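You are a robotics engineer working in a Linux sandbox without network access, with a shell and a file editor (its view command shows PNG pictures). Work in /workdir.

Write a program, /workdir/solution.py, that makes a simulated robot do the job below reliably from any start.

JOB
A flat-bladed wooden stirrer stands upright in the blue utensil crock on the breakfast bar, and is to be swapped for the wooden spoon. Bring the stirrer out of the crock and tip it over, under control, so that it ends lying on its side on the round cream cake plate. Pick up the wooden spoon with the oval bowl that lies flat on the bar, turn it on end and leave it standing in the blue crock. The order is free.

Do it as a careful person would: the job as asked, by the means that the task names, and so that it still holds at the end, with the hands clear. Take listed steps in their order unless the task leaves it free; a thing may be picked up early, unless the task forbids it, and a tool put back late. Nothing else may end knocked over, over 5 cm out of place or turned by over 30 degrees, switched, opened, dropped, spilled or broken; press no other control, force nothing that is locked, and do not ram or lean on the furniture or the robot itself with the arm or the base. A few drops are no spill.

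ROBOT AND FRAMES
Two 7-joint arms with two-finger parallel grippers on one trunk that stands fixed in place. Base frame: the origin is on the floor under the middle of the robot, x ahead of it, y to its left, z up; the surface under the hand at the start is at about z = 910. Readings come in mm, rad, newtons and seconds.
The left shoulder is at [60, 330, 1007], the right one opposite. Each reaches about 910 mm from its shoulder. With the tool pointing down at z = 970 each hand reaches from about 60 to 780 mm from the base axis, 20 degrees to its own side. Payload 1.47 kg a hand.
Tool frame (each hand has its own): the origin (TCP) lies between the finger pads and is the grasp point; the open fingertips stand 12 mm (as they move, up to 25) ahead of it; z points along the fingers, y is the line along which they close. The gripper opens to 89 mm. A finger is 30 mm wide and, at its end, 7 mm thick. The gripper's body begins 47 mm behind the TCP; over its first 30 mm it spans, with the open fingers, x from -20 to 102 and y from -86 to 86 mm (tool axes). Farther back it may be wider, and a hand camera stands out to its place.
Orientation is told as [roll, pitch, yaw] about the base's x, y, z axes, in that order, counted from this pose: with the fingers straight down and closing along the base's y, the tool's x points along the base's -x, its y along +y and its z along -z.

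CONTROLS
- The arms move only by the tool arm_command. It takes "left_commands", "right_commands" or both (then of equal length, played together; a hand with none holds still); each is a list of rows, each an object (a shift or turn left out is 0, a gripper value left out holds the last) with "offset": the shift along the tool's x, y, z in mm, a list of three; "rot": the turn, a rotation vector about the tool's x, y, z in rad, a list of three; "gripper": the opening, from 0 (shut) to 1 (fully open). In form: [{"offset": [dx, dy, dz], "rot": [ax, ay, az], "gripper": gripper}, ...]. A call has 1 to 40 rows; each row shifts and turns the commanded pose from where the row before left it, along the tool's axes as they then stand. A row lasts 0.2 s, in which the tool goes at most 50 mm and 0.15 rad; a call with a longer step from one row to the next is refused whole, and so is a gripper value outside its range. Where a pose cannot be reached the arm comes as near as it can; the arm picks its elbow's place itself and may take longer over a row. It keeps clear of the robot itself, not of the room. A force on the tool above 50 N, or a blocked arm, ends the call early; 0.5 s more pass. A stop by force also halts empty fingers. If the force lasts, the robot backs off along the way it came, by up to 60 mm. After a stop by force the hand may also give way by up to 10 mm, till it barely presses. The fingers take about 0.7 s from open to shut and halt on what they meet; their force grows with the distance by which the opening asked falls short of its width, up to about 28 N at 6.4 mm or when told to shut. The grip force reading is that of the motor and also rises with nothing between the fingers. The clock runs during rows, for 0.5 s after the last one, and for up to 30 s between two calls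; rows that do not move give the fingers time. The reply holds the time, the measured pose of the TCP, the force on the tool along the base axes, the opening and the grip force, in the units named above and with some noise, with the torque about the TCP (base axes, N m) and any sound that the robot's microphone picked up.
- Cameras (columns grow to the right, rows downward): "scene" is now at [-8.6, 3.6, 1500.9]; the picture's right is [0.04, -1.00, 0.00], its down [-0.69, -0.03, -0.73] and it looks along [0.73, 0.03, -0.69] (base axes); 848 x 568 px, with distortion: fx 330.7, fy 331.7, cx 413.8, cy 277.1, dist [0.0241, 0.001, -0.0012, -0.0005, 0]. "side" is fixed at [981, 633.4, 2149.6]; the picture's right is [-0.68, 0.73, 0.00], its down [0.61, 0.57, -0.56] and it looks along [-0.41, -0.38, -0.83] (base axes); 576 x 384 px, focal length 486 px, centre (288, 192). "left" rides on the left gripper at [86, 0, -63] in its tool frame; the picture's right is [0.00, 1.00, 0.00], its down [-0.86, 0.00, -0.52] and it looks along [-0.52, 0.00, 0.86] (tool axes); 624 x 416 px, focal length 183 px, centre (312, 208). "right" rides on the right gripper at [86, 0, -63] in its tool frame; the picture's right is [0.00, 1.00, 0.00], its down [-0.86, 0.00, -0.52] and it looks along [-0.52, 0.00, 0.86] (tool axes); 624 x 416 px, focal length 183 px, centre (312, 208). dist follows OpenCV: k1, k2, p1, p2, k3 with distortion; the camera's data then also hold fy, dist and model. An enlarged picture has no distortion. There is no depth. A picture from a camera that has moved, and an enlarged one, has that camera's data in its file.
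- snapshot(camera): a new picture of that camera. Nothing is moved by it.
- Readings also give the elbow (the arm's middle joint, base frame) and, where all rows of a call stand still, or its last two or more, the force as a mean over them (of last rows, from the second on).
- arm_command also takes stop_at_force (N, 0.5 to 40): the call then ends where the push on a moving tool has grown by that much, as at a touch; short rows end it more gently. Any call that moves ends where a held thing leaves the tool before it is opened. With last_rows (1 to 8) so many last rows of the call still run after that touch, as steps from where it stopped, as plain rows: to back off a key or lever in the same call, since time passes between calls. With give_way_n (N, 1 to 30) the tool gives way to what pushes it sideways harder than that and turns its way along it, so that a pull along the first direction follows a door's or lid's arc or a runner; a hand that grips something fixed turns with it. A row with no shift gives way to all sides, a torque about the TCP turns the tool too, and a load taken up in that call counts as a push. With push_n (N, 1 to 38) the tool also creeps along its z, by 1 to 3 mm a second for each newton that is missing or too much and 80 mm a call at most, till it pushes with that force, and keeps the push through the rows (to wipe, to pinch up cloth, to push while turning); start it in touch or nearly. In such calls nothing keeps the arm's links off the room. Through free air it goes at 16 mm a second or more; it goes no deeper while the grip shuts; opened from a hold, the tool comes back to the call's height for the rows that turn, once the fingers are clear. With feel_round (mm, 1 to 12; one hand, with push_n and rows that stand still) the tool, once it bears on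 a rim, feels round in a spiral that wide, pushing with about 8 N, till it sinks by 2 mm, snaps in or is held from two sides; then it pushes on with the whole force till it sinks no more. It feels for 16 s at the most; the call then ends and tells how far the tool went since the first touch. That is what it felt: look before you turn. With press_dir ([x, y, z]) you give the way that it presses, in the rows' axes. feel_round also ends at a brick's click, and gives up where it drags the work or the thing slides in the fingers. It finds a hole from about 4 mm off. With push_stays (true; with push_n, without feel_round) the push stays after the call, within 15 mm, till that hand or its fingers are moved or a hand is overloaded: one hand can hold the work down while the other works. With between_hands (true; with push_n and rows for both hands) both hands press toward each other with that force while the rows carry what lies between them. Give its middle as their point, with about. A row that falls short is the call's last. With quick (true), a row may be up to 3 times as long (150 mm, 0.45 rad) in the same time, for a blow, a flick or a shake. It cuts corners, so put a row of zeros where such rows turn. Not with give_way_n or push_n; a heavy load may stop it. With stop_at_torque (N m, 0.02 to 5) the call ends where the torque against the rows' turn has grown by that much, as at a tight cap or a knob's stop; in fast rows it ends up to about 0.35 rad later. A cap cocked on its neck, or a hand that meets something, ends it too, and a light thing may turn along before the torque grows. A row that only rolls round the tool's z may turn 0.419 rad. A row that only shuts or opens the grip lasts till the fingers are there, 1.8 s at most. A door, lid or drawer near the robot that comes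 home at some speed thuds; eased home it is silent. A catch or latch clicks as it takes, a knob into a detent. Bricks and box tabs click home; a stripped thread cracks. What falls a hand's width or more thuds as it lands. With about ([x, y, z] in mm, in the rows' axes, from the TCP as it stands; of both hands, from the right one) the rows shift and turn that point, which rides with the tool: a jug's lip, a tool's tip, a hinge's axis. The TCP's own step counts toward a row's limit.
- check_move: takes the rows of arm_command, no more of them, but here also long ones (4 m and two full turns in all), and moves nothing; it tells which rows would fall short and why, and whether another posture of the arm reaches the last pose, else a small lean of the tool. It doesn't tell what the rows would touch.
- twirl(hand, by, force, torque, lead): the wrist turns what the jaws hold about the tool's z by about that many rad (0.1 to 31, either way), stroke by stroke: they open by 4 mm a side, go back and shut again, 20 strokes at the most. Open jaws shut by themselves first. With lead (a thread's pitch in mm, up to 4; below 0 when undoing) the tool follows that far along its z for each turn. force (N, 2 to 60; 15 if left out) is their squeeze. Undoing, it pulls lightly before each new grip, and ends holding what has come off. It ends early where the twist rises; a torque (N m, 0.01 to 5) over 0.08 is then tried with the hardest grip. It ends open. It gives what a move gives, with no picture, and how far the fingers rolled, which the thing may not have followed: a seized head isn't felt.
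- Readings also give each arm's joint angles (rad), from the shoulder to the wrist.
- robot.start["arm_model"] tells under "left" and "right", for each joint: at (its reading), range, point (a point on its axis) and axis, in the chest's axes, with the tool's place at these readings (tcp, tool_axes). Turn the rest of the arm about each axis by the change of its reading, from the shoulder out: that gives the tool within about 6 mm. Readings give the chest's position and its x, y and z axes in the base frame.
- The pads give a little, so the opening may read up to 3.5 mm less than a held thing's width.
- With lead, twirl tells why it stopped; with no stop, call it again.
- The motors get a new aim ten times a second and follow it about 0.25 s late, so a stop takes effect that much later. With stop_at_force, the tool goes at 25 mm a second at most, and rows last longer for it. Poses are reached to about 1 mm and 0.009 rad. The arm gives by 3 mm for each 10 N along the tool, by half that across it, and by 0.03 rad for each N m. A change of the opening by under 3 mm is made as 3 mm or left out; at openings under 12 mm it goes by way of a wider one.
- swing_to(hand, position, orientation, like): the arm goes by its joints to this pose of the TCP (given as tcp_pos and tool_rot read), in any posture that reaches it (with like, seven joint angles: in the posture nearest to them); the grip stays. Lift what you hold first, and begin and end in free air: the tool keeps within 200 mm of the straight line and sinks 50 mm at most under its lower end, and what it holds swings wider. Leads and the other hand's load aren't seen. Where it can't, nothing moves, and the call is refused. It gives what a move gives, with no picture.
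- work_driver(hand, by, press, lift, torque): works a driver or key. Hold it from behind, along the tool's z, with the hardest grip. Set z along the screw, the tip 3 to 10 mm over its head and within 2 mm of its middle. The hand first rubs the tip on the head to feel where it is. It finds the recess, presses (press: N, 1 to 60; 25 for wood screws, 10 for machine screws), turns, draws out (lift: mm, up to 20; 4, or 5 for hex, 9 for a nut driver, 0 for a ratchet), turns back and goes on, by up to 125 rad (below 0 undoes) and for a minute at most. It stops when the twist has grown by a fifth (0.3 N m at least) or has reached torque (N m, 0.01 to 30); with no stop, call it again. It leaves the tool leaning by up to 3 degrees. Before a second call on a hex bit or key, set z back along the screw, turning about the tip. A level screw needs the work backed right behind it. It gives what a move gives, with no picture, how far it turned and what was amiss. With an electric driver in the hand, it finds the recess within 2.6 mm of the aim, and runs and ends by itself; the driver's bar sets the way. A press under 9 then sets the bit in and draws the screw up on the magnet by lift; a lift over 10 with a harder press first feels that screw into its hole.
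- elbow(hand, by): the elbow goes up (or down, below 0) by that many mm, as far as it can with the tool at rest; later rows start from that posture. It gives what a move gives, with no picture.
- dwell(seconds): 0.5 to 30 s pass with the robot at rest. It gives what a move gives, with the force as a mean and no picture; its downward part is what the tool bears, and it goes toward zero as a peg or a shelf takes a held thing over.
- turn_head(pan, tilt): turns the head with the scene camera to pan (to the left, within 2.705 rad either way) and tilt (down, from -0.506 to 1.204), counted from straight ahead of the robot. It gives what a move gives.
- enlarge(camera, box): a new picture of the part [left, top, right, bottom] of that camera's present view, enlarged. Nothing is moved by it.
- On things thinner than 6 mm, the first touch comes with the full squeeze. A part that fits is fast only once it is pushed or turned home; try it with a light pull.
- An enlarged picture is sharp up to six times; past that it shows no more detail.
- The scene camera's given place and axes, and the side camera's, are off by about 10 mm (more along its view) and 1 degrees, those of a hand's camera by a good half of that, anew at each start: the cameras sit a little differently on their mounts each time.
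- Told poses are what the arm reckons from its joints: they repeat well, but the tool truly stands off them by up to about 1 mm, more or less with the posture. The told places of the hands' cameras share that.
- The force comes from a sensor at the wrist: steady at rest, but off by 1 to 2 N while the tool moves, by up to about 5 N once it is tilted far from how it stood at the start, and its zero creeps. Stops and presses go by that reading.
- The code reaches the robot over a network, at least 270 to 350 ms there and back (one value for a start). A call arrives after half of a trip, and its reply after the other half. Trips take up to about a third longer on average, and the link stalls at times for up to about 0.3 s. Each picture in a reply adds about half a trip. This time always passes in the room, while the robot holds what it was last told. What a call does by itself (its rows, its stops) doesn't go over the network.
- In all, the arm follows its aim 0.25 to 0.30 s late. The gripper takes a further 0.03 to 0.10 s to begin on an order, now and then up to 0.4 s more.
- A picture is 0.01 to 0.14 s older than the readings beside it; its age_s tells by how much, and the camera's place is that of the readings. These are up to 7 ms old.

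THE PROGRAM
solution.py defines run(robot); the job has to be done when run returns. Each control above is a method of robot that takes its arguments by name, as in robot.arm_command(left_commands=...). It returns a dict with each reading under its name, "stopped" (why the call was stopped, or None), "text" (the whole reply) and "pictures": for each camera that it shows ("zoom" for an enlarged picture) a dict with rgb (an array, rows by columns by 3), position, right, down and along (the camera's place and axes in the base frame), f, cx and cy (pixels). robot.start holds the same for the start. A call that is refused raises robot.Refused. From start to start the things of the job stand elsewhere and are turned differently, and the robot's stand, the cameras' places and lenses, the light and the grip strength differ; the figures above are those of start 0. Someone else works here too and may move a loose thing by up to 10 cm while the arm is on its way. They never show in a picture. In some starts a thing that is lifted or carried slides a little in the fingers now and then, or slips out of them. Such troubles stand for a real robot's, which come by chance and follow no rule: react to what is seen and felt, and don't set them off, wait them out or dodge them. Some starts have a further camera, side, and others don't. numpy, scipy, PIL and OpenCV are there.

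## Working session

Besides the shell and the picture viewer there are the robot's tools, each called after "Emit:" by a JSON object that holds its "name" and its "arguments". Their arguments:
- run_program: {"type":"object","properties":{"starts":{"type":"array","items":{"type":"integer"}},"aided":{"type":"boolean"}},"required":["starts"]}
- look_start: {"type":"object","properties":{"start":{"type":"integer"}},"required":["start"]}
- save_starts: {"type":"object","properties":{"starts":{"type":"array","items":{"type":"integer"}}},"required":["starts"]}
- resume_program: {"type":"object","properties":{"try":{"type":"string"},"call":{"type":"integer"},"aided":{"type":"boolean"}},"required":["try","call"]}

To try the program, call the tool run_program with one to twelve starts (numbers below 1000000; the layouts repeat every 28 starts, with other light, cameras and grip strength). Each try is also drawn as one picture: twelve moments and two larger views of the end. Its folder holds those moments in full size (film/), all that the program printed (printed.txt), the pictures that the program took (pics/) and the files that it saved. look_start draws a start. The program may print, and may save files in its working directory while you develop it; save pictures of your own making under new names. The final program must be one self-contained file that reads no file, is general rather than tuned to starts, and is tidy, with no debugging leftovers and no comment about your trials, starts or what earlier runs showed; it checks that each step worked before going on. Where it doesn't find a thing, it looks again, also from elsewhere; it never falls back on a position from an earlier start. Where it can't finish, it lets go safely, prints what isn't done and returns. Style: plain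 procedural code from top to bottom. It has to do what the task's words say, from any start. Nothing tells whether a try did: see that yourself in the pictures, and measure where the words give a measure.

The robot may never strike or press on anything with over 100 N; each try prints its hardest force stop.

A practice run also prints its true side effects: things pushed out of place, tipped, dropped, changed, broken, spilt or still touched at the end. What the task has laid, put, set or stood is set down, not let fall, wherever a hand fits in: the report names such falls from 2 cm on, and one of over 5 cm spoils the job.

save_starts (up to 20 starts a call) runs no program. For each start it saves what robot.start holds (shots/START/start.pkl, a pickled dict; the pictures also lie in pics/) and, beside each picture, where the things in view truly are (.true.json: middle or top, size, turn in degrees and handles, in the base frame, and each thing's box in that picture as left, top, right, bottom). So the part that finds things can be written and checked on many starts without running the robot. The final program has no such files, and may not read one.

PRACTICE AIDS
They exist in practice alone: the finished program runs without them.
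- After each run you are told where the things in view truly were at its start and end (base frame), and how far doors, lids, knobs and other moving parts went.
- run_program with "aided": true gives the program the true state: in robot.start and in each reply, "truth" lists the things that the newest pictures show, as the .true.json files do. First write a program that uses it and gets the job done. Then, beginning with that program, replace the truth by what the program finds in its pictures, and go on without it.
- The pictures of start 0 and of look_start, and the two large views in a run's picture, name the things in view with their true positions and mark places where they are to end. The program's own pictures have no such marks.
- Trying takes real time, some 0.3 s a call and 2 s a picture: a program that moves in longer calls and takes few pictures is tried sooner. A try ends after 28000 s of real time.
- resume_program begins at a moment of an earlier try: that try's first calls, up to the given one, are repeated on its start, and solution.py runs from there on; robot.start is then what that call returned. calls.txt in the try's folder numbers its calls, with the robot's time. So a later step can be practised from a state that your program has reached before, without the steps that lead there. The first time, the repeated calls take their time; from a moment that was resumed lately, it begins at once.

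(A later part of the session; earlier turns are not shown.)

Emit:
{"name": "run_program", "arguments": {"starts": [1,3,4,6,7,8,10,11], "aided": true}}

```text
start 1: the program ran to its end; ended at 182 s after 105 calls; force stops 0; side effects: none; picture: runs/011_start1/film.png
truly, at the start (base frame, mm): wooden spatula middle [541.0, 131.0, 1068.0], turned 111.0 degrees; cake plate middle [415.0, -345.0, 919.0], turned 180.0 degrees; wooden spoon middle [729.0, 423.0, 918.0], turned -52.0 degrees; utensil crock middle [553.0, 85.0, 990.0], turned -115.0 degrees; honey pot middle [597.0, -264.0, 975.0], turned 180.0 degrees
truly, at the end (base frame, mm): wooden spatula middle [415.0, -341.0, 933.0], turned 100.0 degrees; cake plate middle [416.0, -345.0, 919.0], turned 180.0 degrees; wooden spoon middle [554.0, 134.0, 1064.0], turned 83.0 degrees; honey pot middle [597.0, -264.0, 975.0], turned 180.0 degrees; pepper grinder middle [675.0, -241.0, 979.0], turned 180.0 degrees; oil cruet middle [666.0, -178.0, 985.0], turned 180.0 degrees; oil pourer middle [723.0, -350.0, 980.0], turned 136.0 degrees; utensil crock middle [553.0, 85.0, 990.0], turned -115.0 degrees

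.
.
.
.
.
.
.
.
.
.
.
.
.
.
.
.
.
.
.
.
.
.
.
.
.
.
.
.
.
.
.
.
.
.
.
.
.
.
.
.
.
.
.
.
.
.
.
.
.
.
.
.
.
.
.
.
.
.
.
.
.
.
.
.
.
.
.
.
.
.
.
.
.
.
.
.
.
.
.
.
.
.
.
.
.
.
.
.
.
.
.
.
.
.
.
.
.
.
.
.
.
.
.
.
.
.
.
.
.
.
.
.
.
.
.
.
.
.
.
.
.
.
.
.
.
.
.
.
.
.
.
.
.
.
.
.
.
.
.
.
.
.
.
.
.
.
.
.
.
.
.
.
.
.
.
.
.
.
.
.
.
.
.
.
.
.
.
.
.
.
.
.
.
.
.
.
.
.
.
.
.
.
.
.
.
.
.
.
.
.
.
.
.
.
.
.
.
.
.
.
.
.
.
.
.
.
.
.
.
.
.
.
.
.
.
.
.
.
.
.
.
.
.
.
.
.
.
.
.
.
.
.
.
.
.
.
.
.
.
.
.
.
.
.
.
.
.
.
.
.
.
.
.
.
.
.
.
.
.
.
.
.
.
.
.
.
.
.
.
.
.
.
.
.
.
.
.
.
.
.
.
.
.
.
.
.
.
.
.
.
.
.
.
.
.
.
.
.
.
.
.
.
.
.
.
.
.
.
.
.
.
.
.
.
.
.
.
.
.
.
.
.
.
.
.
.
.
.
.
.
.
.
.
.
.
.
.
.
.
.
.
.
.
.
.
.
.
.
.
.
.
.
.
.
.
.
.
.
.
.
.
.
.
.
.
.
.
.
.
.
.
.
.
.
.
.
.
.
.
.
.
.
.
.
.
.
.
.
.
.
.
.
.
.
.
.
.
.
.
.
.
.
.
.
.
.
.
.
.
.
.
.
.
.
.
.
.
.
.
.
.
.
.
.
.
.
.
.
.
.
.
.
.
.
.
.
.
.
.
.
.
.
.
.
.
.
.
.
.
.
.
.
.
.
.
.
.
.
.
.
.
.
.
.
.
.
.
.
.
.
.
.
.
.
.
.
.
.
.
.
.
.
.
.
.
.
.
.
.
.
.
.
.
.
.
.
.
.
.
.
.
.
.
.
.
.
.
.
.
.
.
.
.
.
.
.
.
.
.
.
.
.
.
.
.
.
.
.
.
.
.
.
.
.
.
.
.
.
.
.
.
.
.
.
.
.
.
.
.
.
.
.
.
.
.
.
.
.
.
.
.
.
.
.
.
.
.
.
.
.
.
.
.
.
.
.
.
.
.
.
.
.
.
.
.
.
.
.
.
.
.
.
.
.
.
.
.
.
.
.
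.
.
.
.
.
.
.
.
.
.
.
.
.
.
.
.
.
.
.
.
.
.
.
.
.
.
.
.
.
.
.
.
.
.
.
.
.
.
.
.
.
.
.
.
.
.
.
.
.
.
.
.
.
.
.
.
.
.
.
.
.
.
.
.
.
.
.
.
.
.
.
.
.
.
.
.
.
.
.
.
.
.
.
.
.
.
.
.
.
.
.
.
.
.
.
.
.
.
.
.
.
.
.
.
.
.
.
.
.
.
.
.
.
.
.
.
.
.
.
.
.
.
.
.
.
.
.
.
.
.
.
.
.
.
.
.
.
.
.
.
.
.
.
.
.
.
.
.
.
.
.
.
.
.
.
.
.
.
.
.
.
.
.
.
.
.
.
.
.
.
.
.
.
.
.
.
.
.
.
.
.
.
.
.
.
.
.
.
.
.
.
.
.
.
.
.
.
.
.
.
.
.
.
.
.
.
.
.
.
.
.
.
.
.
.
.
.
.
.
.
.
.
.
.
.
.
.
.
.
.
.
.
.
.
.
.
.
.
.
.
.
.
.
.
.
.
.
.
.
.
.
.
.
.
.
.
.
.
.
.
.
.
.
.
.
.
.
.
.
.
.
.
.
.
.
.
.
.
.
.
.
.
.
.
.
.
.
.
.
.
.
.
.
.
.
.
.
.
.
.
.
.
.
.
.
.
.
.
.
.
.
.
.
.
.
.
.
.
.
.
.
.
.
.
.
.
.
.
.
.
.
.
.
.
.
.
.
.
.
.
.
.
.
.
.
.
.
.
.
.
.
.
.
.
.
.
.
.
.
.
.
.
.
.
.
.
.
.
.
.
.
.
.
.
.
.
.
.
.
.
.
.
.
.
.
.
.
.
.
.
.
.
.
.
.
.
.
.
.
.
.
.
.
.
.
.
.
.
.
.
.
.
.
.
.
.
.
.
.
.
.
.
.
.
.
.
.
.
.
.
.
.
.
.
.
.
.
.
.
.
.
.
.
.
.
.
.
.
.
.
.
.
.
.
.
.
.
.
.
.
.
.
.
.
.
.
.
.
.
.
.
.
.
.
.
.
.
.
.
.
.
.
.
.
.
.
.
.
.
.
.
.
.
.
.
.
.
.
.
.
.
.
.
.
.
.
.
.
.
.
.
.
.
.
.
.
.
.
.
.
.
.
.
.
.
.
.
.
.
.
.
.
.
.
.
.
.
.
.
.
.
.
.
.
.
.
.
.
.
.
.
.
.
.
.
.
.
.
.
.
.
.
.
.
.
.
.
.
.
.
.
.
.
.
.
.
.
.
.
.
.
.
.
.
.
.
.
.
.
.
.
.
.
.
.
.
.
.
.
.
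.
.
.
.
.
.
.
.
.
.
.
.
.
.
.
.
.
.
.
.
.
.
.
.
.
.
.
.
.
.
.
.
.
.
.
.
.
.
.
.
.
.
.
.
.
.
.
.
.

start 3: the program ran to its end; ended at 186 s after 109 calls; force stops 0; side effects: none; picture: runs/011_start3/film.png
truly, at the start (base frame, mm): wooden spatula middle [462.0, -74.0, 1068.0], turned -145.0 degrees; cake plate middle [415.0, -395.0, 919.0], turned 180.0 degrees; wooden spoon middle [456.0, 351.0, 918.0], turned 23.0 degrees; utensil crock middle [504.0, -50.0, 990.0], turned -11.0 degrees
truly, at the end (base frame, mm): wooden spatula middle [415.0, -397.0, 933.0], turned -110.0 degrees; cake plate middle [415.0, -395.0, 919.0], turned 180.0 degrees; wooden spoon middle [524.0, -4.0, 1067.0], turned 69.0 degrees; honey pot middle [597.0, -314.0, 975.0], turned 180.0 degrees; utensil crock middle [504.0, -50.0, 990.0], turned -11.0 degrees; pepper grinder middle [675.0, -291.0, 979.0], turned 180.0 degrees; oil cruet middle [666.0, -228.0, 985.0], turned 180.0 degrees
truly, parts that move: frother button slides from 0 (shut) to 2 (open) mm: -0 at the start, -0 to -0 on the way, -0 at the end

.
.
.
.
.
.
.
.
.
.
.
.
.
.
.
.
.
.
.
.
.
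.
.
.
.
.
.
.
.
.
.
.
.
.
.
.
.
.
.
.
.
.
.
.
.
.
.
.
.
.
.
.
.
.
.
.
.
.
.
.
.
.
.
.
.
.
.
.
.
.
.
.
.
.
.
.
.
.
.
.
.
.
.
.
.
.
.
.
.
.
.
.
.
.
.
.
.
.
.
.
.
.
.
.
.
.
.
.
.
.
.
.
.
.
.
.
.
.
.
.
.
.
.
.
.
.
.
.
.
.
.
.
.
.
.
.
.
.
.
.
.
.
.
.
.
.
.
.
.
.
.
.
.
.
.
.
.
.
.
.
.
.
.
.
.
.
.
.
.
.
.
.
.
.
.
.
.
.
.
.
.
.
.
.
.
.
.
.
.
.
.
.
.
.
.
.
.
.
.
.
.
.
.
.
.
.
.
.
.
.
.
.
.
.
.
.
.
.
.
.
.
.
.
.
.
.
.
.
.
.
.
.
.
.
.
.
.
.
.
.
.
.
.
.
.
.
.
.
.
.
.
.
.
.
.
.
.
.
.
.
.
.
.
.
.
.
.
.
.
.
.
.
.
.
.
.
.
.
.
.
.
.
.
.
.
.
.
.
.
.
.
.
.
.
.
.
.
.
.
.
.
.
.
.
.
.
.
.
.
.
.
.
.
.
.
.
.
.
.
.
.
.
.
.
.
.
.
.
.
.
.
.
.
.
.
.
.
.
.
.
.
.
.
.
.
.
.
.
.
.
.
.
.
.
.
.
.
.
.
.
.
.
.
.
.
.
.
.
.
.
.
.
.
.
.
.
.
.
.
.
.
.
.
.
.
.
.
.
.
.
.
.
.
.
.
.
.
.
.
.
.
.
.
.
.
.
.
.
.
.
.
.
.
.
.
.
.
.
.
.
.
.
.
.
.
.
.
.
.
.
.
.
.
.
.
.
.
.
.
.
.
.
.
.
.
.
.
.
.
.
.
.
.
.
.
.
.
.
.
.
.
.
.
.
.
.
.
.
.
.
.
.
.
.
.
.
.
.
.
.
.
.
.
.
.
.
.
.
.
.
.
.
.
.
.
.
.
.
.
.
.
.
.
.
.
.
.
.
.
.
.
.
.
.
.
.
.
.
.
.
.
.
.
.
.
.
.
.
.
.
.
.
.
.
.
.
.
.
.
.
.
.
.
.
.
.
.
.
.
.
.
.
.
.
.
.
.
.
.
.
.
.
.
.
.
.
.
.
.
.
.
.
.
.
.
.
.
.
.
.
.
.
.
.
.
.
.
.
.
.
.
.
.
.
.
.
.
.
.
.
.
.
.
.
.
.
.
.
.
.
.
.
.
.
.
.
.
.
.
.
.
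.
.
.
.
.
.
.
.
.
.
.
.
.
.
.
.
.
.
.
.
.
.
.
.
.
.
.
.
.
.
.
.
.
.
.
.
.
.
.
.
.
.
.
.
.
.
.
.
.
.
.
.
.
.
.
.
.
.
.
.
.
.
.
.
.
.
.
.
.
.
.
.
.
.
.
.
.
.
.
.
.
.
.
.
.
.
.
.
.
.
.
.
.
.
.
.
.
.
.
.
.
.
.
.
.
.
.
.
.
.
.
.
.
.
.
.
.
.
.
.
.
.
.
.
.
.
.
.
.
.
.
.
.
.
.
.
.
.
.
.
.
.
.
.
.
.
.
.
.
.
.
.
.
.
.
.
.
.
.
.
.
.
.
.
.
.
.
.
.
.
.
.
.
.
.
.
.
.
.
.
.
.
.
.
.
.
.
.
.
.
.
.
.
.
.
.
.
.
.
.
.
.
.
.
.
.
.
.
.
.
.
.
.
.
.
.
.
.
.
.
.
.
.
.
.
.
.
.
.
.
.
.
.
.
.
.
.
.
.
.
.
.
.
.
.
.
.
.
.
.
.
.
.
.
.
.
.
.
.
.
.
.
.
.
.
.
.
.
.
.
.
.
.
.
.
.
.
.
.
.
.
.
.
.
.
.
.
.
.
.
.
.
.
.
.
.
.
.
.
.
.
.
.
.
.
.
.
.
.
.
.
.
.
.
.
.
.
.
.
.
.
.
.
.
.
.
.
.
.
.
.
.
.
.
.
.
.
.
.
.
.
.
.
.
.
.
.
.
.
.
.
.
.
.
.
.
.
.
.
.
.
.
.
.
.
.
.
.
.
.
.
.
.
.
.
.
.
.
.
.
.
.
.
.
.
.
.
.
.
.
.
.
.
.
.
.
.
.
.
.
.
.
.
.
.
.
.
.
.
.
.
.
.
.
.
.
.
.
.
.
.
.
.
.
.
.
.
.
.
.
.
.
.
.
.
.
.
.
.
.
.
.
.
.
.
.
.
.
.
.
.
.
.
.
.
.
.
.
.
.
.
.
.
.
.
.
.
.
.
.
.
.
.
.
.
.
.
.
.
.
.
.
.
.
.
.
.
.
.
.
.
.
.
.
.
.
.
.
.
.
.
.
.
.
.
.
.
.
.
.
.
.
.
.
.
.
.
.
.
.
.
.
.
.
.
.
.
.
.
.
.
.
.
.
.
.
.
.
.
.
.
.
.
.
.
.
.
.
.
.
.
.
.
.
.
.
.
.
.
.
.
.
.
.
.
.
.
.
.
.
.
.
.
.
.
.
.
.
.
.
.
.
.
.
.
.
.
.
.
.
.
.
.
.
.
.
.
.
.
.
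.
.
.
.
.
.
.
.
.
.
.
.
.
.
.
.
.
.
.
.
.
.
.
.
.
.
.
.

start 4: the program ran to its end; ended at 186 s after 104 calls; force stops 0; side effects: none; picture: runs/011_start4/film.png
truly, at the start (base frame, mm): wooden spatula middle [534.0, -1.0, 1068.0], turned -110.0 degrees; cake plate middle [515.0, -295.0, 919.0], turned 180.0 degrees; wooden spoon middle [606.0, 485.0, 918.0], turned -96.0 degrees; utensil crock middle [555.0, 42.0, 990.0], turned 24.0 degrees; honey pot middle [697.0, -214.0, 975.0], turned 180.0 degrees
truly, at the end (base frame, mm): wooden spatula middle [515.0, -298.0, 933.0], turned -90.0 degrees; cake plate middle [515.0, -295.0, 919.0], turned 180.0 degrees; wooden spoon middle [565.0, 90.0, 1066.0], turned 82.0 degrees; honey pot middle [697.0, -214.0, 975.0], turned 180.0 degrees

.
.
.
.
.
.
.
.
.
.
.
.
.
.
.
.
.
.
.
.
.
.
.
.
.
.
.
.
.
.
.
.
.
.
.
.
.
.
.
.
.
.
.
.
.
.
.
.
.
.
.
.
.
.
.
.
.
.
.
.
.
.
.
.
.
.
.
.
.
.
.
.
.
.
.
.
.
.
.
.
.
.
.
.
.
.
.
.
.
.
.
.
.
.
.
.
.
.
.
.
.
.
.
.
.
.
.
.
.
.
.
.
.
.
.
.
.
.
.
.
.
.
.
.
.
.
.
.
.
.
.
.
.
.
.
.
.
.
.
.
.
.
.
.
.
.
.
.
.
.
.
.
.
.
.
.
.
.
.
.
.
.
.
.
.
.
.
.
.
.
.
.
.
.
.
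.
.
.
.
.
.
.
.
.
.
.
.
.
.
.
.
.
.
.
.
.
.
.
.
.
.
.
.
.
.
.
.
.
.
.
.
.
.
.
.
.
.
.
.
.
.
.
.
.
.
.
.
.
.
.
.
.
.
.
.
.
.
.
.
.
.
.
.
.
.
.
.
.
.
.
.
.
.
.
.
.
.
.
.
.
.
.
.
.
.
.
.
.
.
.
.
.
.
.
.
.
.
.
.
.
.
.
.
.
.
.
.
.
.
.
.
.
.
.
.
.
.
.
.
.
.
.
.
.
.
.
.
.
.
.
.
.
.
.
.
.
.
.
.
.
.
.
.
.
.
.
.
.
.
.
.
.
.
.
.
.
.
.
.
.
.
.
.
.
.
.
.
.
.
.
.
.
.
.
.
.
.
.
.
.
.
.
.
.
.
.
.
.
.
.
.
.
.
.
.
.
.
.
.
.
.
.
.
.
.
.
.
.
.
.
.
.
.
.
.
.
.
.
.
.
.
.
.
.
.
.
.
.
.
.
.
.
.
.
.
.
.
.
.
.
.
.
.
.
.
.
.
.
.
.
.
.
.
.
.
.
.
.
.
.
.
.
.
.
.
.
.
.
.
.
.
.
.
.
.
.
.
.
.
.
.
.
.
.
.
.
.
.
.
.
.
.
.
.
.
.
.
.
.
.
.
.
.
.
.
.
.
.
.
.
.
.
.
.
.
.
.
.
.
.
.
.
.
.
.
.
.
.
.
.
.
.
.
.
.
.
.
.
.
.
.
.
.
.
.
.
.
.
.
.
.
.
.
.
.
.
.
.
.
.
.
.
.
.
.
.
.
.
.
.
.
.
.
.
.
.
.
.
.
.
.
.
.
.
.
.
.
.
.
.
.
.
.
.
.
.
.
.
.
.
.
.
.
.
.
.
.
.
.
.
.
.
.
.
.
.
.
.
.
.
.
.
.
.
.
.
.
.
.
.
.
.
.
.
.
.
.
.
.
.
.
.
.
.
.
.
.
.
.
.
.
.
.
.
.
.
.
.
.
.
.
.
.
.
.
.
.
.
.
.
.
.
.
.
.
.
.
.
.
.
.
.
.
.
.
.
.
.
.
.
.
.
.
.
.
.
.
.
.
.
.
.
.
.
.
.
.
.
.
.
.
.
.
.
.
.
.
.
.
.
.
.
.
.
.
.
.
.
.
.
.
.
.
.
.
.
.
.
.
.
.
.
.
.
.
.
.
.
.
.
.
.
.
.
.
.
.
.
.
.
.
.
.
.
.
.
.
.
.
.
.
.
.
.
.
.
.
.
.
.
.
.
.
.
.
.
.
.
.
.
.
.
.
.
.
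.
.
.
.
.
.
.
.
.
.
.
.
.
.
.
.
.
.
.
.
.
.
.
.
.
.
.
.
.
.
.
.
.
.
.
.
.
.
.
.
.
.
.
.
.
.
.
.
.
.
.
.
.
.
.
.
.
.
.
.
.
.
.
.
.
.
.
.
.
.
.
.
.
.
.
.
.
.
.
.
.
.
.
.
.
.
.
.
.
.
.
.
.
.
.
.
.
.
.
.
.
.
.
.
.
.
.
.
.
.
.
.
.
.
.
.
.
.
.
.
.
.
.
.
.
.
.
.
.
.
.
.
.
.
.
.
.
.
.
.
.
.
.
.
.
.
.
.
.
.
.
.
.
.
.
.
.
.
.
.
.
.
.
.
.
.
.
.
.
.
.
.
.
.
.
.
.
.
.
.
.
.
.
.
.
.
.
.
.
.
.
.
.
.
.
.
.
.
.
.
.
.
.
.
.
.
.
.
.
.
.
.
.
.
.
.
.
.
.
.
.
.
.
.
.
.
.
.
.
.
.
.
.
.
.
.
.
.
.
.
.
.
.
.
.
.
.
.
.
.
.
.
.
.
.
.
.
.
.
.
.
.
.
.
.
.
.
.
.
.
.
.
.
.
.
.
.
.
.
.
.
.
.
.
.
.
.
.
.
.
.
.
.
.
.
.
.
.
.
.
.
.
.
.
.
.
.
.
.
.
.
.
.
.
.
.
.
.
.
.
.
.
.
.
.
.
.
.
.
.
.
.
.
.
.
.
.
.
.
.
.
.
.
.
.
.
.
.
.
.
.
.
.
.
.
.
.
.
.
.
.
.
.
.
.
.
.
.
.
.
.
.
.
.
.
.
.
.
.
.
.
.
.
.
.
.
.
.
.
.
.
.
.
.
.
.
.
.
.
.
.
.
.
.
.
.
.
.
.
.
.
.
.
.
.
.
.
.
.
.
.
.
.
.
.
.
.
.
.
.
.
.
.
.
.
.
.
.
.
.
.
.
.
.
.
.
.
.
.
.
.
.
.
.
.
.
.
.
.
.
.
.
.
.
.
.
.
.
.
.
.
.
.
.

start 6: the program ran to its end; ended at 181 s after 101 calls; force stops 0; side effects: none; picture: runs/011_start6/film.png
truly, at the start (base frame, mm): wooden spatula middle [504.0, -7.0, 1068.0], turned 150.0 degrees; cake plate middle [500.0, -328.0, 919.0], turned 93.0 degrees; wooden spoon middle [643.0, 317.0, 918.0], turned -45.0 degrees; utensil crock middle [543.0, -35.0, 990.0], turned -76.0 degrees
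truly, at the end (base frame, mm): wooden spatula middle [502.0, -325.0, 933.0], turned 80.0 degrees; cake plate middle [500.0, -328.0, 919.0], turned 93.0 degrees; wooden spoon middle [551.0, 11.0, 1060.0], turned 67.0 degrees; utensil crock middle [543.0, -35.0, 990.0], turned -76.0 degrees; honey pot middle [697.0, -264.0, 975.0], turned 180.0 degrees

.
.
.
.
.
.
.
.
.
.
.
.
.
.
.
.
.
.
.
.
.
.
.
.
.
.
.
.
.
.
.
.
.
.
.
.
.
.
.
.
.
.
.
.
.
.
.
.
.
.
.
.
.
.
.
.
.
.
.
.
.
.
.
.
.
.
.
.
.
.
.
.
.
.
.
.
.
.
.
.
.
.
.
.
.
.
.
.
.
.
.
.
.
.
.
.
.
.
.
.
.
.
.
.
.
.
.
.
.
.
.
.
.
.
.
.
.
.
.
.
.
.
.
.
.
.
.
.
.
.
.
.
.
.
.
.
.
.
.
.
.
.
.
.
.
.
.
.
.
.
.
.
.
.
.
.
.
.
.
.
.
.
.
.
.
.
.
.
.
.
.
.
.
.
.
.
.
.
.
.
.
.
.
.
.
.
.
.
.
.
.
.
.
.
.
.
.
.
.
.
.
.
.
.
.
.
.
.
.
.
.
.
.
.
.
.
.
.
.
.
.
.
.
.
.
.
.
.
.
.
.
.
.
.
.
.
.
.
.
.
.
.
.
.
.
.
.
.
.
.
.
.
.
.
.
.
.
.
.
.
.
.
.
.
.
.
.
.
.
.
.
.
.
.
.
.
.
.
.
.
.
.
.
.
.
.
.
.
.
.
.
.
.
.
.
.
.
.
.
.
.
.
.
.
.
.
.
.
.
.
.
.
.
.
.
.
.
.
.
.
.
.
.
.
.
.
.
.
.
.
.
.
.
.
.
.
.
.
.
.
.
.
.
.
.
.
.
.
.
.
.
.
.
.
.
.
.
.
.
.
.
.
.
.
.
.
.
.
.
.
.
.
.
.
.
.
.
.
.
.
.
.
.
.
.
.
.
.
.
.
.
.
.
.
.
.
.
.
.
.
.
.
.
.
.
.
.
.
.
.
.
.
.
.
.
.
.
.
.
.
.
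.
.
.
.
.
.
.
.
.
.
.
.
.
.
.
.
.
.
.
.
.
.
.
.
.
.
.
.
.
.
.
.
.
.
.
.
.
.
.
.
.
.
.
.
.
.
.
.
.
.
.
.
.
.
.
.
.
.
.
.
.
.
.
.
.
.
.
.
.
.
.
.
.
.
.
.
.
.
.
.
.
.
.
.
.
.
.
.
.
.
.
.
.
.
.
.
.
.
.
.
.
.
.
.
.
.
.
.
.
.
.
.
.
.
.
.
.
.
.
.
.
.
.
.
.
.
.
.
.
.
.
.
.
.
.
.
.
.
.
.
.
.
.
.
.
.
.
.
.
.
.
.
.
.
.
.
.
.
.
.
.
.
.
.
.
.
.
.
.
.
.
.
.
.
.
.
.
.
.
.
.
.
.
.
.
.
.
.
.
.
.
.
.
.
.
.
.
.
.
.
.
.
.
.
.
.
.
.
.
.
.
.
.
.
.
.
.
.
.
.
.
.
.
.
.
.
.
.
.
.
.
.
.
.
.
.
.
.
.
.
.
.
.
.
.
.
.
.
.
.
.
.
.
.
.
.
.
.
.
.
.
.
.
.
.
.
.
.
.
.
.
.
.
.
.
.
.
.
.
.
.
.
.
.
.
.
.
.
.
.
.
.
.
.
.
.
.
.
.
.
.
.
.
.
.
.
.
.
.
.
.
.
.
.
.
.
.
.
.
.
.
.
.
.
.
.
.
.
.
.
.
.
.
.
.
.
.
.
.
.
.
.
.
.
.
.
.
.
.
.
.
.
.
.
.
.
.
.
.
.
.
.
.
.
.
.
.
.
.
.
.
.
.
.
.
.
.
.
.
.
.
.
.
.
.
.
.
.
.
.
.
.
.
.
.
.
.
.
.
.
.
.
.
.
.
.
.
.
.
.
.
.
.
.
.
.
.
.
.
.
.
.
.
.
.
.
.
.
.
.
.
.
.
.
.
.
.
.
.
.
.
.
.
.
.
.
.
.
.
.
.
.
.
.
.
.
.
.
.
.
.
.
.
.
.
.
.
.
.
.
.
.
.
.
.
.
.
.
.
.
.
.
.
.
.
.
.
.
.
.
.
.
.
.
.
.
.
.
.
.
.
.
.
.
.
.
.
.
.
.
.
.
.
.
.
.
.
.
.
.
.
.
.
.
.
.
.
.
.
.
.
.
.
.
.
.
.
.
.
.
.
.
.
.
.
.
.
.
.
.
.
.
.
.
.
.
.
.
.
.
.
.
.
.
.
.
.
.
.
.
.
.
.
.
.
.
.
.
.
.
.
.
.
.
.
.
.
.
.
.
.
.
.
.
.
.
.
.
.
.
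.
.
.
.
.
.
.
.
.
.
.
.
.
.
.
.
.
.
.
.
.
.
.
.
.
.
.
.
.
.
.
.
.
.
.
.
.
.
.
.
.
.
.
.
.
.
.
.
.
.
.
.
.
.
.
.
.
.
.
.
.
.
.
.
.
.
.
.
.
.
.
.
.
.
.
.
.
.
.
.
.
.
.
.
.
.
.
.
.
.
.
.
.
.
.
.
.
.
.
.
.
.
.
.
.
.
.
.
.
.
.
.
.
.
.
.
.
.
.
.
.
.
.
.
.
.
.
.
.
.
.
.
.
.
.
.
.
.
.
.
.
.
.
.
.
.
.
.
.
.
.
.
.
.
.
.
.
.
.
.
.
.
.
.
.
.
.
.
.
.
.
.
.
.
.
.
.
.
.
.
.
.
.
.
.
.
.
.
.
.
.
.
.
.
.
.
.
.
.
.
.
.
.
.
.
.
.
.
.
.
.
.
.
.
.
.
.
.
.
.
.
.
.
.
.
.
.
.

start 7: the program ran to its end; ended at 173 s after 97 calls; force stops 0; side effects: none; picture: runs/011_start7/film.png
truly, at the start (base frame, mm): wooden spatula middle [465.0, 51.0, 1068.0], turned -32.0 degrees; cake plate middle [456.0, -371.0, 919.0], turned -180.0 degrees; wooden spoon middle [592.0, 311.0, 918.0], turned -53.0 degrees; utensil crock middle [427.0, 80.0, 990.0], turned 102.0 degrees
truly, at the end (base frame, mm): wooden spatula middle [456.0, -369.0, 933.0], turned 120.0 degrees; cake plate middle [457.0, -370.0, 919.0], turned 180.0 degrees; wooden spoon middle [438.0, 129.0, 1068.0], turned 71.0 degrees; honey pot middle [647.0, -263.0, 975.0], turned 180.0 degrees; utensil crock middle [427.0, 80.0, 990.0], turned 102.0 degrees

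.
.
.
.
.
.
.
.
.
.
.
.
.
.
.
.
.
.
.
.
.
.
.
.
.
.
.
.
.
.
.
.
.
.
.
.
.
.
.
.
.
.
.
.
.
.
.
.
.
.
.
.
.
.
.
.
.
.
.
.
.
.
.
.
.
.
.
.
.
.
.
.
.
.
.
.
.
.
.
.
.
.
.
.
.
.
.
.
.
.
.
.
.
.
.
.
.
.
.
.
.
.
.
.
.
.
.
.
.
.
.
.
.
.
.
.
.
.
.
.
.
.
.
.
.
.
.
.
.
.
.
.
.
.
.
.
.
.
.
.
.
.
.
.
.
.
.
.
.
.
.
.
.
.
.
.
.
.
.
.
.
.
.
.
.
.
.
.
.
.
.
.
.
.
.
.
.
.
.
.
.
.
.
.
.
.
.
.
.
.
.
.
.
.
.
.
.
.
.
.
.
.
.
.
.
.
.
.
.
.
.
.
.
.
.
.
.
.
.
.
.
.
.
.
.
.
.
.
.
.
.
.
.
.
.
.
.
.
.
.
.
.
.
.
.
.
.
.
.
.
.
.
.
.
.
.
.
.
.
.
.
.
.
.
.
.
.
.
.
.
.
.
.
.
.
.
.
.
.
.
.
.
.
.
.
.
.
.
.
.
.
.
.
.
.
.
.
.
.
.
.
.
.
.
.
.
.
.
.
.
.
.
.
.
.
.
.
.
.
.
.
.
.
.
.
.
.
.
.
.
.
.
.
.
.
.
.
.
.
.
.
.
.
.
.
.
.
.
.
.
.
.
.
.
.
.
.
.
.
.
.
.
.
.
.
.
.
.
.
.
.
.
.
.
.
.
.
.
.
.
.
.
.
.
.
.
.
.
.
.
.
.
.
.
.
.
.
.
.
.
.
.
.
.
.
.
.
.
.
.
.
.
.
.
.
.
.
.
.
.
.
.
.
.
.
.
.
.
.
.
.
.
.
.
.
.
.
.
.
.
.
.
.
.
.
.
.
.
.
.
.
.
.
.
.
.
.
.
.
.
.
.
.
.
.
.
.
.
.
.
.
.
.
.
.
.
.
.
.
.
.
.
.
.
.
.
.
.
.
.
.
.
.
.
.
.
.
.
.
.
.
.
.
.
.
.
.
.
.
.
.
.
.
.
.
.
.
.
.
.
.
.
.
.
.
.
.
.
.
.
.
.
.
.
.
.
.
.
.
.
.
.
.
.
.
.
.
.
.
.
.
.
.
.
.
.
.
.
.
.
.
.
.
.
.
.
.
.
.
.
.
.
.
.
.
.
.
.
.
.
.
.
.
.
.
.
.
.
.
.
.
.
.
.
.
.
.
.
.
.
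.
.
.
.
.
.
.
.
.
.
.
.
.
.
.
.
.
.
.
.
.
.
.
.
.
.
.
.
.
.
.
.
.
.
.
.
.
.
.
.
.
.
.
.
.
.
.
.
.
.
.
.
.
.
.
.
.
.
.
.
.
.
.
.
.
.
.
.
.
.
.
.
.
.
.
.
.
.
.
.
.
.
.
.
.
.
.
.
.
.
.
.
.
.
.
.
.
.
.
.
.
.
.
.
.
.
.
.
.
.
.
.
.
.
.
.
.
.
.
.
.
.
.
.
.
.
.
.
.
.
.
.
.
.
.
.
.
.
.
.
.
.
.
.
.
.
.
.
.
.
.
.
.
.
.
.
.
.
.
.
.
.
.
.
.
.
.
.
.
.
.
.
.
.
.
.
.
.
.
.
.
.
.
.
.
.
.
.
.
.
.
.
.
.
.
.
.
.
.
.
.
.
.
.
.
.
.
.
.
.
.
.
.
.
.
.
.
.
.
.
.
.
.
.
.
.
.
.
.
.
.
.
.
.
.
.
.
.
.
.
.
.
.
.
.
.
.
.
.
.
.
.
.
.
.
.
.
.
.
.
.
.
.
.
.
.
.
.
.
.
.
.
.
.
.
.
.
.
.
.
.
.
.
.
.
.
.
.
.
.
.
.
.
.
.
.
.
.
.
.
.
.
.
.
.
.
.
.
.
.
.
.
.
.
.
.
.
.
.
.
.
.
.
.
.
.
.
.
.
.
.
.
.
.
.
.
.
.
.
.
.
.
.
.
.
.
.
.
.
.
.
.
.
.
.
.
.
.
.
.
.
.
.
.
.
.
.
.
.
.
.
.
.
.
.
.
.
.
.
.
.
.
.
.
.
.
.
.
.
.
.
.
.
.
.
.
.
.
.
.
.
.
.
.
.
.
.
.
.
.
.
.
.
.
.
.
.
.
.
.
.
.
.
.
.
.
.
.
.
.
.
.
.
.
.
.
.
.
.
.
.
.
.
.
.
.
.
.
.
.
.
.
.
.
.
.
.
.
.
.
.
.
.
.
.
.
.
.
.
.
.
.
.
.
.
.
.
.
.
.
.
.
.
.
.
.
.
.
.
.
.
.
.
.
.
.
.
.
.
.
.
.
.
.
.
.
.
.
.
.
.
.
.
.
.
.
.
.
.
.
.
.
.
.
.
.
.
.
.
.
.
.
.
.
.
.
.
.
.
.
.
.
.
.
.
.
.
.
.
.
.
.
.
.
.
.
.
.
.
.
.
.
.
.
.
.
.
.
.
.
.
.
.
.
.
.
.
.
.
.
.
.
.
.
.
.
.
.
.
.
.
.
.
.
.
.
.
.
.
.
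.
.
.
.
.
.
.
.
.
.
.
.
.
.
.
.
.
.
.
.
.
.
.
.
.
.
.
.
.
.
.
.
.
.
.
.
.
.
.
.
.
.
.
.
.
.
.
.
.

start 8: the program ran to its end; ended at 174 s after 102 calls; force stops 0; side effects: none; picture: runs/011_start8/film.png
truly, at the start (base frame, mm): wooden spatula middle [437.0, 3.0, 1068.0], turned -29.0 degrees; cake plate middle [465.0, -345.0, 919.0], turned 180.0 degrees; wooden spoon middle [653.0, 493.0, 918.0], turned 103.0 degrees; utensil crock middle [398.0, 31.0, 990.0], turned 105.0 degrees
truly, at the end (base frame, mm): wooden spatula middle [465.0, -342.0, 933.0], turned 70.0 degrees; cake plate middle [465.0, -345.0, 919.0], turned 180.0 degrees; wooden spoon middle [425.0, 69.0, 1059.0], turned 61.0 degrees; honey pot middle [647.0, -264.0, 975.0], turned 180.0 degrees; utensil crock middle [398.0, 31.0, 990.0], turned 105.0 degrees

.
.
.
.
.
.
.
.
.
.
.
.
.
.
.
.
.
.
.
.
.
.
.
.
.
.
.
.
.
.
.
.
.
.
.
.
.
.
.
.
.
.
.
.
.
.
.
.
.
.
.
.
.
.
.
.
.
.
.
.
.
.
.
.
.
.
.
.
.
.
.
.
.
.
.
.
.
.
.
.
.
.
.
.
.
.
.
.
.
.
.
.
.
.
.
.
.
.
.
.
.
.
.
.
.
.
.
.
.
.
.
.
.
.
.
.
.
.
.
.
.
.
.
.
.
.
.
.
.
.
.
.
.
.
.
.
.
.
.
.
.
.
.
.
.
.
.
.
.
.
.
.
.
.
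.
.
.
.
.
.
.
.
.
.
.
.
.
.
.
.
.
.
.
.
.
.
.
.
.
.
.
.
.
.
.
.
.
.
.
.
.
.
.
.
.
.
.
.
.
.
.
.
.
.
.
.
.
.
.
.
.
.
.
.
.
.
.
.
.
.
.
.
.
.
.
.
.
.
.
.
.
.
.
.
.
.
.
.
.
.
.
.
.
.
.
.
.
.
.
.
.
.
.
.
.
.
.
.
.
.
.
.
.
.
.
.
.
.
.
.
.
.
.
.
.
.
.
.
.
.
.
.
.
.
.
.
.
.
.
.
.
.
.
.
.
.
.
.
.
.
.
.
.
.
.
.
.
.
.
.
.
.
.
.
.
.
.
.
.
.
.
.
.
.
.
.
.
.
.
.
.
.
.
.
.
.
.
.
.
.
.
.
.
.
.
.
.
.
.
.
.
.
.
.
.
.
.
.
.
.
.
.
.
.
.
.
.
.
.
.
.
.
.
.
.
.
.
.
.
.
.
.
.
.
.
.
.
.
.
.
.
.
.
.
.
.
.
.
.
.
.
.
.
.
.
.
.
.
.
.
.
.
.
.
.
.
.
.
.
.
.
.
.
.
.
.
.
.
.
.
.
.
.
.
.
.
.
.
.
.
.
.
.
.
.
.
.
.
.
.
.
.
.
.
.
.
.
.
.
.
.
.
.
.
.
.
.
.
.
.
.
.
.
.
.
.
.
.
.
.
.
.
.
.
.
.
.
.
.
.
.
.
.
.
.
.
.
.
.
.
.
.
.
.
.
.
.
.
.
.
.
.
.
.
.
.
.
.
.
.
.
.
.
.
.
.
.
.
.
.
.
.
.
.
.
.
.
.
.
.
.
.
.
.
.
.
.
.
.
.
.
.
.
.
.
.
.
.
.
.
.
.
.
.
.
.
.
.
.
.
.
.
.
.
.
.
.
.
.
.
.
.
.
.
.
.
.
.
.
.
.
.
.
.
.
.
.
.
.
.
.
.
.
.
.
.
.
.
.
.
.
.
.
.
.
.
.
.
.
.
.
.
.
.
.
.
.
.
.
.
.
.
.
.
.
.
.
.
.
.
.
.
.
.
.
.
.
.
.
.
.
.
.
.
.
.
.
.
.
.
.
.
.
.
.
.
.
.
.
.
.
.
.
.
.
.
.
.
.
.
.
.
.
.
.
.
.
.
.
.
.
.
.
.
.
.
.
.
.
.
.
.
.
.
.
.
.
.
.
.
.
.
.
.
.
.
.
.
.
.
.
.
.
.
.
.
.
.
.
.
.
.
.
.
.
.
.
.
.
.
.
.
.
.
.
.
.
.
.
.
.
.
.
.
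.
.
.
.
.
.
.
.
.
.
.
.
.
.
.
.
.
.
.
.
.
.
.
.
.
.
.
.
.
.
.
.
.
.
.
.
.
.
.
.
.
.
.
.
.
.
.
.
.
.
.
.
.
.
.
.
.
.
.
.
.
.
.
.
.
.
.
.
.
.
.
.
.
.
.
.
.
.
.
.
.
.
.
.
.
.
.
.
.
.
.
.
.
.
.
.
.
.
.
.
.
.
.
.
.
.
.
.
.
.
.
.
.
.
.
.
.
.
.
.
.
.
.
.
.
.
.
.
.
.
.
.
.
.
.
.
.
.
.
.
.
.
.
.
.
.
.
.
.
.
.
.
.
.
.
.
.
.
.
.
.
.
.
.
.
.
.
.
.
.
.
.
.
.
.
.
.
.
.
.
.
.
.
.
.
.
.
.
.
.
.
.
.
.
.
.
.
.
.
.
.
.
.
.
.
.
.
.
.
.
.
.
.
.
.
.
.
.
.
.
.
.
.
.
.
.
.
.
.
.
.
.
.
.
.
.
.
.
.
.
.
.
.
.
.
.
.
.
.
.
.
.
.
.
.
.
.
.
.
.
.
.
.
.
.
.
.
.
.
.
.
.
.
.
.
.
.
.
.
.
.
.
.
.
.
.
.
.
.
.
.
.
.
.
.
.
.
.
.
.
.
.
.
.
.
.
.
.
.
.
.
.
.
.
.
.
.
.
.
.
.
.
.
.
.
.
.
.
.
.
.
.
.
.
.
.
.
.
.
.
.
.
.
.
.
.
.
.
.
.
.
.
.
.
.
.
.
.
.
.
.
.
.
.
.
.
.
.
.
.
.
.
.
.
.
.
.
.
.
.
.
.
.
.
.
.
.
.
.
.
.
.
.
.
.
.
.
.
.
.
.
.
.
.
.
.
.
.
.
.
.
.
.
.
.
.
.
.
.
.
.
.
.
.
.
.
.
.
.
.
.
.
.
.
.
.
.
.
.
.
.
.
.
.
.
.
.
.
.
.
.
.
.
.
.
.
.
.
.
.
.
.
.
.
.
.
.
.
.
.
.
.
.
.
.
.
.
.
.
.
.
.
.
.
.
.
.
.
.
.
.
.
.
.
.

start 10: the program ran to its end; ended at 257 s after 128 calls; force stops 0; side effects: none; picture: runs/011_start10/film.png
truly, at the start (base frame, mm): wooden spatula middle [711.0, 38.0, 1068.0], turned -68.0 degrees; cake plate middle [515.0, -345.0, 919.0], turned 180.0 degrees; wooden spoon middle [557.0, 394.0, 918.0], turned -12.0 degrees; utensil crock middle [698.0, 84.0, 990.0], turned 66.0 degrees
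truly, at the end (base frame, mm): wooden spatula middle [517.0, -343.0, 933.0], turned 70.0 degrees; cake plate middle [515.0, -345.0, 919.0], turned 180.0 degrees; wooden spoon middle [551.0, 352.0, 918.0], turned -50.0 degrees; honey pot middle [697.0, -264.0, 975.0], turned 180.0 degrees

.
.
.
.
.
.
.
.
.
.
.
.
.
.
.
.
.
.
.
.
.
.
.
.
.
.
.
.
.
.
.
.
.
.
.
.
.
.
.
.
.
.
.
.
.
.
.
.
.
.
.
.
.
.
.
.
.
.
.
.
.
.
.
.
.
.
.
.
.
.
.
.
.
.
.
.
.
.
.
.
.
.
.
.
.
.
.
.
.
.
.
.
.
.
.
.
.
.
.
.
.
.
.
.
.
.
.
.
.
.
.
.
.
.
.
.
.
.
.
.
.
.
.
.
.
.
.
.
.
.
.
.
.
.
.
.
.
.
.
.
.
.
.
.
.
.
.
.
.
.
.
.
.
.
.
.
.
.
.
.
.
.
.
.
.
.
.
.
.
.
.
.
.
.
.
.
.
.
.
.
.
.
.
.
.
.
.
.
.
.
.
.
.
.
.
.
.
.
.
.
.
.
.
.
.
.
.
.
.
.
.
.
.
.
.
.
.
.
.
.
.
.
.
.
.
.
.
.
.
.
.
.
.
.
.
.
.
.
.
.
.
.
.
.
.
.
.
.
.
.
.
.
.
.
.
.
.
.
.
.
.
.
.
.
.
.
.
.
.
.
.
.
.
.
.
.
.
.
.
.
.
.
.
.
.
.
.
.
.
.
.
.
.
.
.
.
.
.
.
.
.
.
.
.
.
.
.
.
.
.
.
.
.
.
.
.
.
.
.
.
.
.
.
.
.
.
.
.
.
.
.
.
.
.
.
.
.
.
.
.
.
.
.
.
.
.
.
.
.
.
.
.
.
.
.
.
.
.
.
.
.
.
.
.
.
.
.
.
.
.
.
.
.
.
.
.
.
.
.
.
.
.
.
.
.
.
.
.
.
.
.
.
.
.
.
.
.
.
.
.
.
.
.
.
.
.
.
.
.
.
.
.
.
.
.
.
.
.
.
.
.
.
.
.
.
.
.
.
.
.
.
.
.
.
.
.
.
.
.
.
.
.
.
.
.
.
.
.
.
.
.
.
.
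.
.
.
.
.
.
.
.
.
.
.
.
.
.
.
.
.
.
.
.
.
.
.
.
.
.
.
.
.
.
.
.
.
.
.
.
.
.
.
.
.
.
.
.
.
.
.
.
.
.
.
.
.
.
.
.
.
.
.
.
.
.
.
.
.
.
.
.
.
.
.
.
.
.
.
.
.
.
.
.
.
.
.
.
.
.
.
.
.
.
.
.
.
.
.
.
.
.
.
.
.
.
.
.
.
.
.
.
.
.
.
.
.
.
.
.
.
.
.
.
.
.
.
.
.
.
.
.
.
.
.
.
.
.
.
.
.
.
.
.
.
.
.
.
.
.
.
.
.
.
.
.
.
.
.
.
.
.
.
.
.
.
.
.
.
.
.
.
.
.
.
.
.
.
.
.
.
.
.
.
.
.
.
.
.
.
.
.
.
.
.
.
.
.
.
.
.
.
.
.
.
.
.
.
.
.
.
.
.
.
.
.
.
.
.
.
.
.
.
.
.
.
.
.
.
.
.
.
.
.
.
.
.
.
.
.
.
.
.
.
.
.
.
.
.
.
.
.
.
.
.
.
.
.
.
.
.
.
.
.
.
.
.
.
.
.
.
.
.
.
.
.
.
.
.
.
.
.
.
.
.
.
.
.
.
.
.
.
.
.
.
.
.
.
.
.
.
.
.
.
.
.
.
.
.
.
.
.
.
.
.
.
.
.
.
.
.
.
.
.
.
.
.
.
.
.
.
.
.
.
.
.
.
.
.
.
.
.
.
.
.
.
.
.
.
.
.
.
.
.
.
.
.
.
.
.
.
.
.
.
.
.
.
.
.
.
.
.
.
.
.
.
.
.
.
.
.
.
.
.
.
.
.
.
.
.
.
.
.
.
.
.
.
.
.
.
.
.
.
.
.
.
.
.
.
.
.
.
.
.
.
.
.
.
.
.
.
.
.
.
.
.
.
.
.
.
.
.
.
.
.
.
.
.
.
.
.
.
.
.
.
.
.
.
.
.
.
.
.
.
.
.
.
.
.
.
.
.
.
.
.
.
.
.
.
.
.
.
.
.
.
.
.
.
.
.
.
.
.
.
.
.
.
.
.
.
.
.
.
.
.
.
.
.
.
.
.
.
.
.
.
.
.
.
.
.
.
.
.
.
.
.
.
.
.
.
.
.
.
.
.
.
.
.
.
.
.
.
.
.
.
.
.
.
.
.
.
.
.
.
.
.
.
.
.
.
.
.
.
.
.
.
.
.
.
.
.
.
.
.
.
.
.
.
.
.
.
.
.
.
.
.
.
.
.
.
.
.
.
.
.
.
.
.
.
.
.
.
.
.
.
.
.
.
.
.
.
.
.
.
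.
.
.
.
.
.
.
.
.
.
.
.
.
.
.
.
.
.
.
.
.
.
.
.
.
.
.
.
.
.
.
.
.
.
.
.
.
.
.
.
.
.
.
.
.
.
.
.
.
.
.
.
.
.
.
.
.
.
.
.
.
.
.
.
.
.
.
.
.
.
.
.
.
.
.
.
.
.
.
.
.
.
.
.
.
.
.
.
.
.
.
.
.
.
.
.
.
.
.
.
.
.
.
.
.
.
.
.
.
.
.
.
.
.
.
.
.
.
.
.
.
.
.
.
.
.
.
.
.
.
.
.
.
.
.
.
.
.
.
.
.
.
.
.
.
.
.
.
.
.
.
.
.
.
.
.
.
.
.
.
.
.
.
.
.
.
.
.
.
.
.
.
.
.
.
.
.
.
.
.
.
.
.
.
.
.
.
.
.
.
.
.
.
.
.
.

start 11: the program ran to its end; ended at 275 s after 152 calls; force stops 0; side effects: none; picture: runs/011_start11/film.png
truly, at the start (base frame, mm): wooden spatula middle [436.0, 56.0, 1068.0], turned -158.0 degrees; cake plate middle [489.0, -211.0, 919.0], turned -98.0 degrees; wooden spoon middle [771.0, 390.0, 918.0], turned 124.0 degrees; utensil crock middle [482.0, 69.0, 990.0], turned -24.0 degrees
truly, at the end (base frame, mm): wooden spatula middle [490.0, -208.0, 933.0], turned 90.0 degrees; cake plate middle [489.0, -211.0, 919.0], turned -98.0 degrees; wooden spoon middle [502.0, 112.0, 1069.0], turned 71.0 degrees; honey pot middle [697.0, -263.0, 975.0], turned 180.0 degrees; utensil crock middle [482.0, 69.0, 990.0], turned -24.0 degrees

.
.
.
.
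.
.
.
.
.
.
.
.
.
.
.
.
.
.
.
.
.
.
.
.
.
.
.
.
.
.
.
.
.
.
.
.
.
.
.
.
.
.
.
.
.
.
.
.
.
.
.
.
.
.
.
.
.
.
.
.
.
.
.
.
.
.
.
.
.
.
.
.
.
.
.
.
.
.
.
.
.
.
.
.
.
.
.
.
.
.
.
.
.
.
.
.
.
.
.
.
.
.
.
.
.
.
.
.
.
.
.
.
.
.
.
.
.
.
.
.
.
.
.
.
.
.
.
.
.
.
.
.
.
.
.
.
.
.
.
.
.
.
.
.
.
.
.
.
.
.
.
.
.
.
.
.
.
.
.
.
.
.
.
.
.
.
.
.
.
.
.
.
.
.
.
.
.
.
.
.
.
.
.
.
.
.
.
.
.
.
.
.
.
.
.
.
.
.
.
.
.
.
.
.
.
.
.
.
.
.
.
.
.
.
.
.
.
.
.
.
.
.
.
.
.
.
.
.
.
.
.
.
.
.
.
.
.
.
.
.
.
.
.
.
.
.
.
.
.
.
.
.
.
.
.
.
.
.
.
.
.
.
.
.
.
.
.
.
.
.
.
.
.
.
.
.
.
.
.
.
.
.
.
.
.
.
.
.
.
.
.
.
.
.
.
.
.
.
.
.
.
.
.
.
.
.
.
.
.
.
.
.
.
.
.
.
.
.
.
.
.
.
.
.
.
.
.
.
.
.
.
.
.
.
.
.
.
.
.
.
.
.
.
.
.
.
.
.
.
.
.
.
.
.
.
.
.
.
.
.
.
.
.
.
.
.
.
.
.
.
.
.
.
.
.
.
.
.
.
.
.
.
.
.
.
.
.
.
.
.
.
.
.
.
.
.
.
.
.
.
.
.
.
.
.
.
.
.
.
.
.
.
.
.
.
.
.
.
.
.
.
.
.
.
.
.
.
.
.
.
.
.
.
.
.
.
.
.
.
.
.
.
.
.
.
.
.
.
.
.
.
.
.
.
.
.
.
.
.
.
.
.
.
.
.
.
.
.
.
.
.
.
.
.
.
.
.
.
.
.
.
.
.
.
.
.
.
.
.
.
.
.
.
.
.
.
.
.
.
.
.
.
.
.
.
.
.
.
.
.
.
.
.
.
.
.
.
.
.
.
.
.
.
.
.
.
.
.
.
.
.
.
.
.
.
.
.
.
.
.
.
.
.
.
.
.
.
.
.
.
.
.
.
.
.
.
.
.
.
.
.
.
.
.
.
.
.
.
.
.
.
.
.
.
.
.
.
.
.
.
.
.
.
.
.
.
.
.
.
.
.
.
.
.
.
.
.
.
.
.
.
.
.
.
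.
.
.
.
.
.
.
.
.
.
.
.
.
.
.
.
.
.
.
.
.
.
.
.
.
.
.
.
.
.
.
.
.
.
.
.
.
.
.
.
.
.
.
.
.
.
.
.
.
.
.
.
.
.
.
.
.
.
.
.
.
.
.
.
.
.
.
.
.
.
.
.
.
.
.
.
.
.
.
.
.
.
.
.
.
.
.
.
.
.
.
.
.
.
.
.
.
.
.
.
.
.
.
.
.
.
.
.
.
.
.
.
.
.
.
.
.
.
.
.
.
.
.
.
.
.
.
.
.
.
.
.
.
.
.
.
.
.
.
.
.
.
.
.
.
.
.
.
.
.
.
.
.
.
.
.
.
.
.
.
.
.
.
.
.
.
.
.
.
.
.
.
.
.
.
.
.
.
.
.
.
.
.
.
.
.
.
.
.
.
.
.
.
.
.
.
.
.
.
.
.
.
.
.
.
.
.
.
.
.
.
.
.
.
.
.
.
.
.
.
.
.
.
.
.
.
.
.
.
.
.
.
.
.
.
.
.
.
.
.
.
.
.
.
.
.
.
.
.
.
.
.
.
.
.
.
.
.
.
.
.
.
.
.
.
.
.
.
.
.
.
.
.
.
.
.
.
.
.
.
.
.
.
.
.
.
.
.
.
.
.
.
.
.
.
.
.
.
.
.
.
.
.
.
.
.
.
.
.
.
.
.
.
.
.
.
.
.
.
.
.
.
.
.
.
.
.
.
.
.
.
.
.
.
.
.
.
.
.
.
.
.
.
.
.
.
.
.
.
.
.
.
.
.
.
.
.
.
.
.
.
.
.
.
.
.
.
.
.
.
.
.
.
.
.
.
.
.
.
.
.
.
.
.
.
.
.
.
.
.
.
.
.
.
.
.
.
.
.
.
.
.
.
.
.
.
.
.
.
.
.
.
.
.
.
.
.
.
.
.
.
.
.
.
.
.
.
.
.
.
.
.
.
.
.
.
.
.
.
.
.
.
.
.
.
.
.
.
.
.
.
.
.
.
.
.
.
.
.
.
.
.
.
.
.
.
.
.
.
.
.
.
.
.
.
.
.
.
.
.
.
.
.
.
.
.
.
.
.
.
.
.
.
.
.
.
.
.
.
.
.
.
.
.
.
.
.
.
.
.
.
.
.
.
.
.
.
.
.
.
.
.
.
.
.
.
.
.
.
.
.
.
.
.
.
.
.
.
.
.
.
.
.
.
.
.
.
.
.
.
.
.
.
.
.
.
.
.
.
.
.
.
.
.
.
.
.
.
.
.
.
.
.
.
.
.
.
.
.
.
.
.
.
.
.
.
.
.
.
.
.
.
.
.
.
.
.
.
.
.
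.
.
.
.
.
.
.
.
.
.
.
.
.
.
.
.
.
.
.
.
.
.
.
.
.
.
.
.
.
.
.
.
.
.
.
.
.
.
.
.
.
.
.
.
.
```

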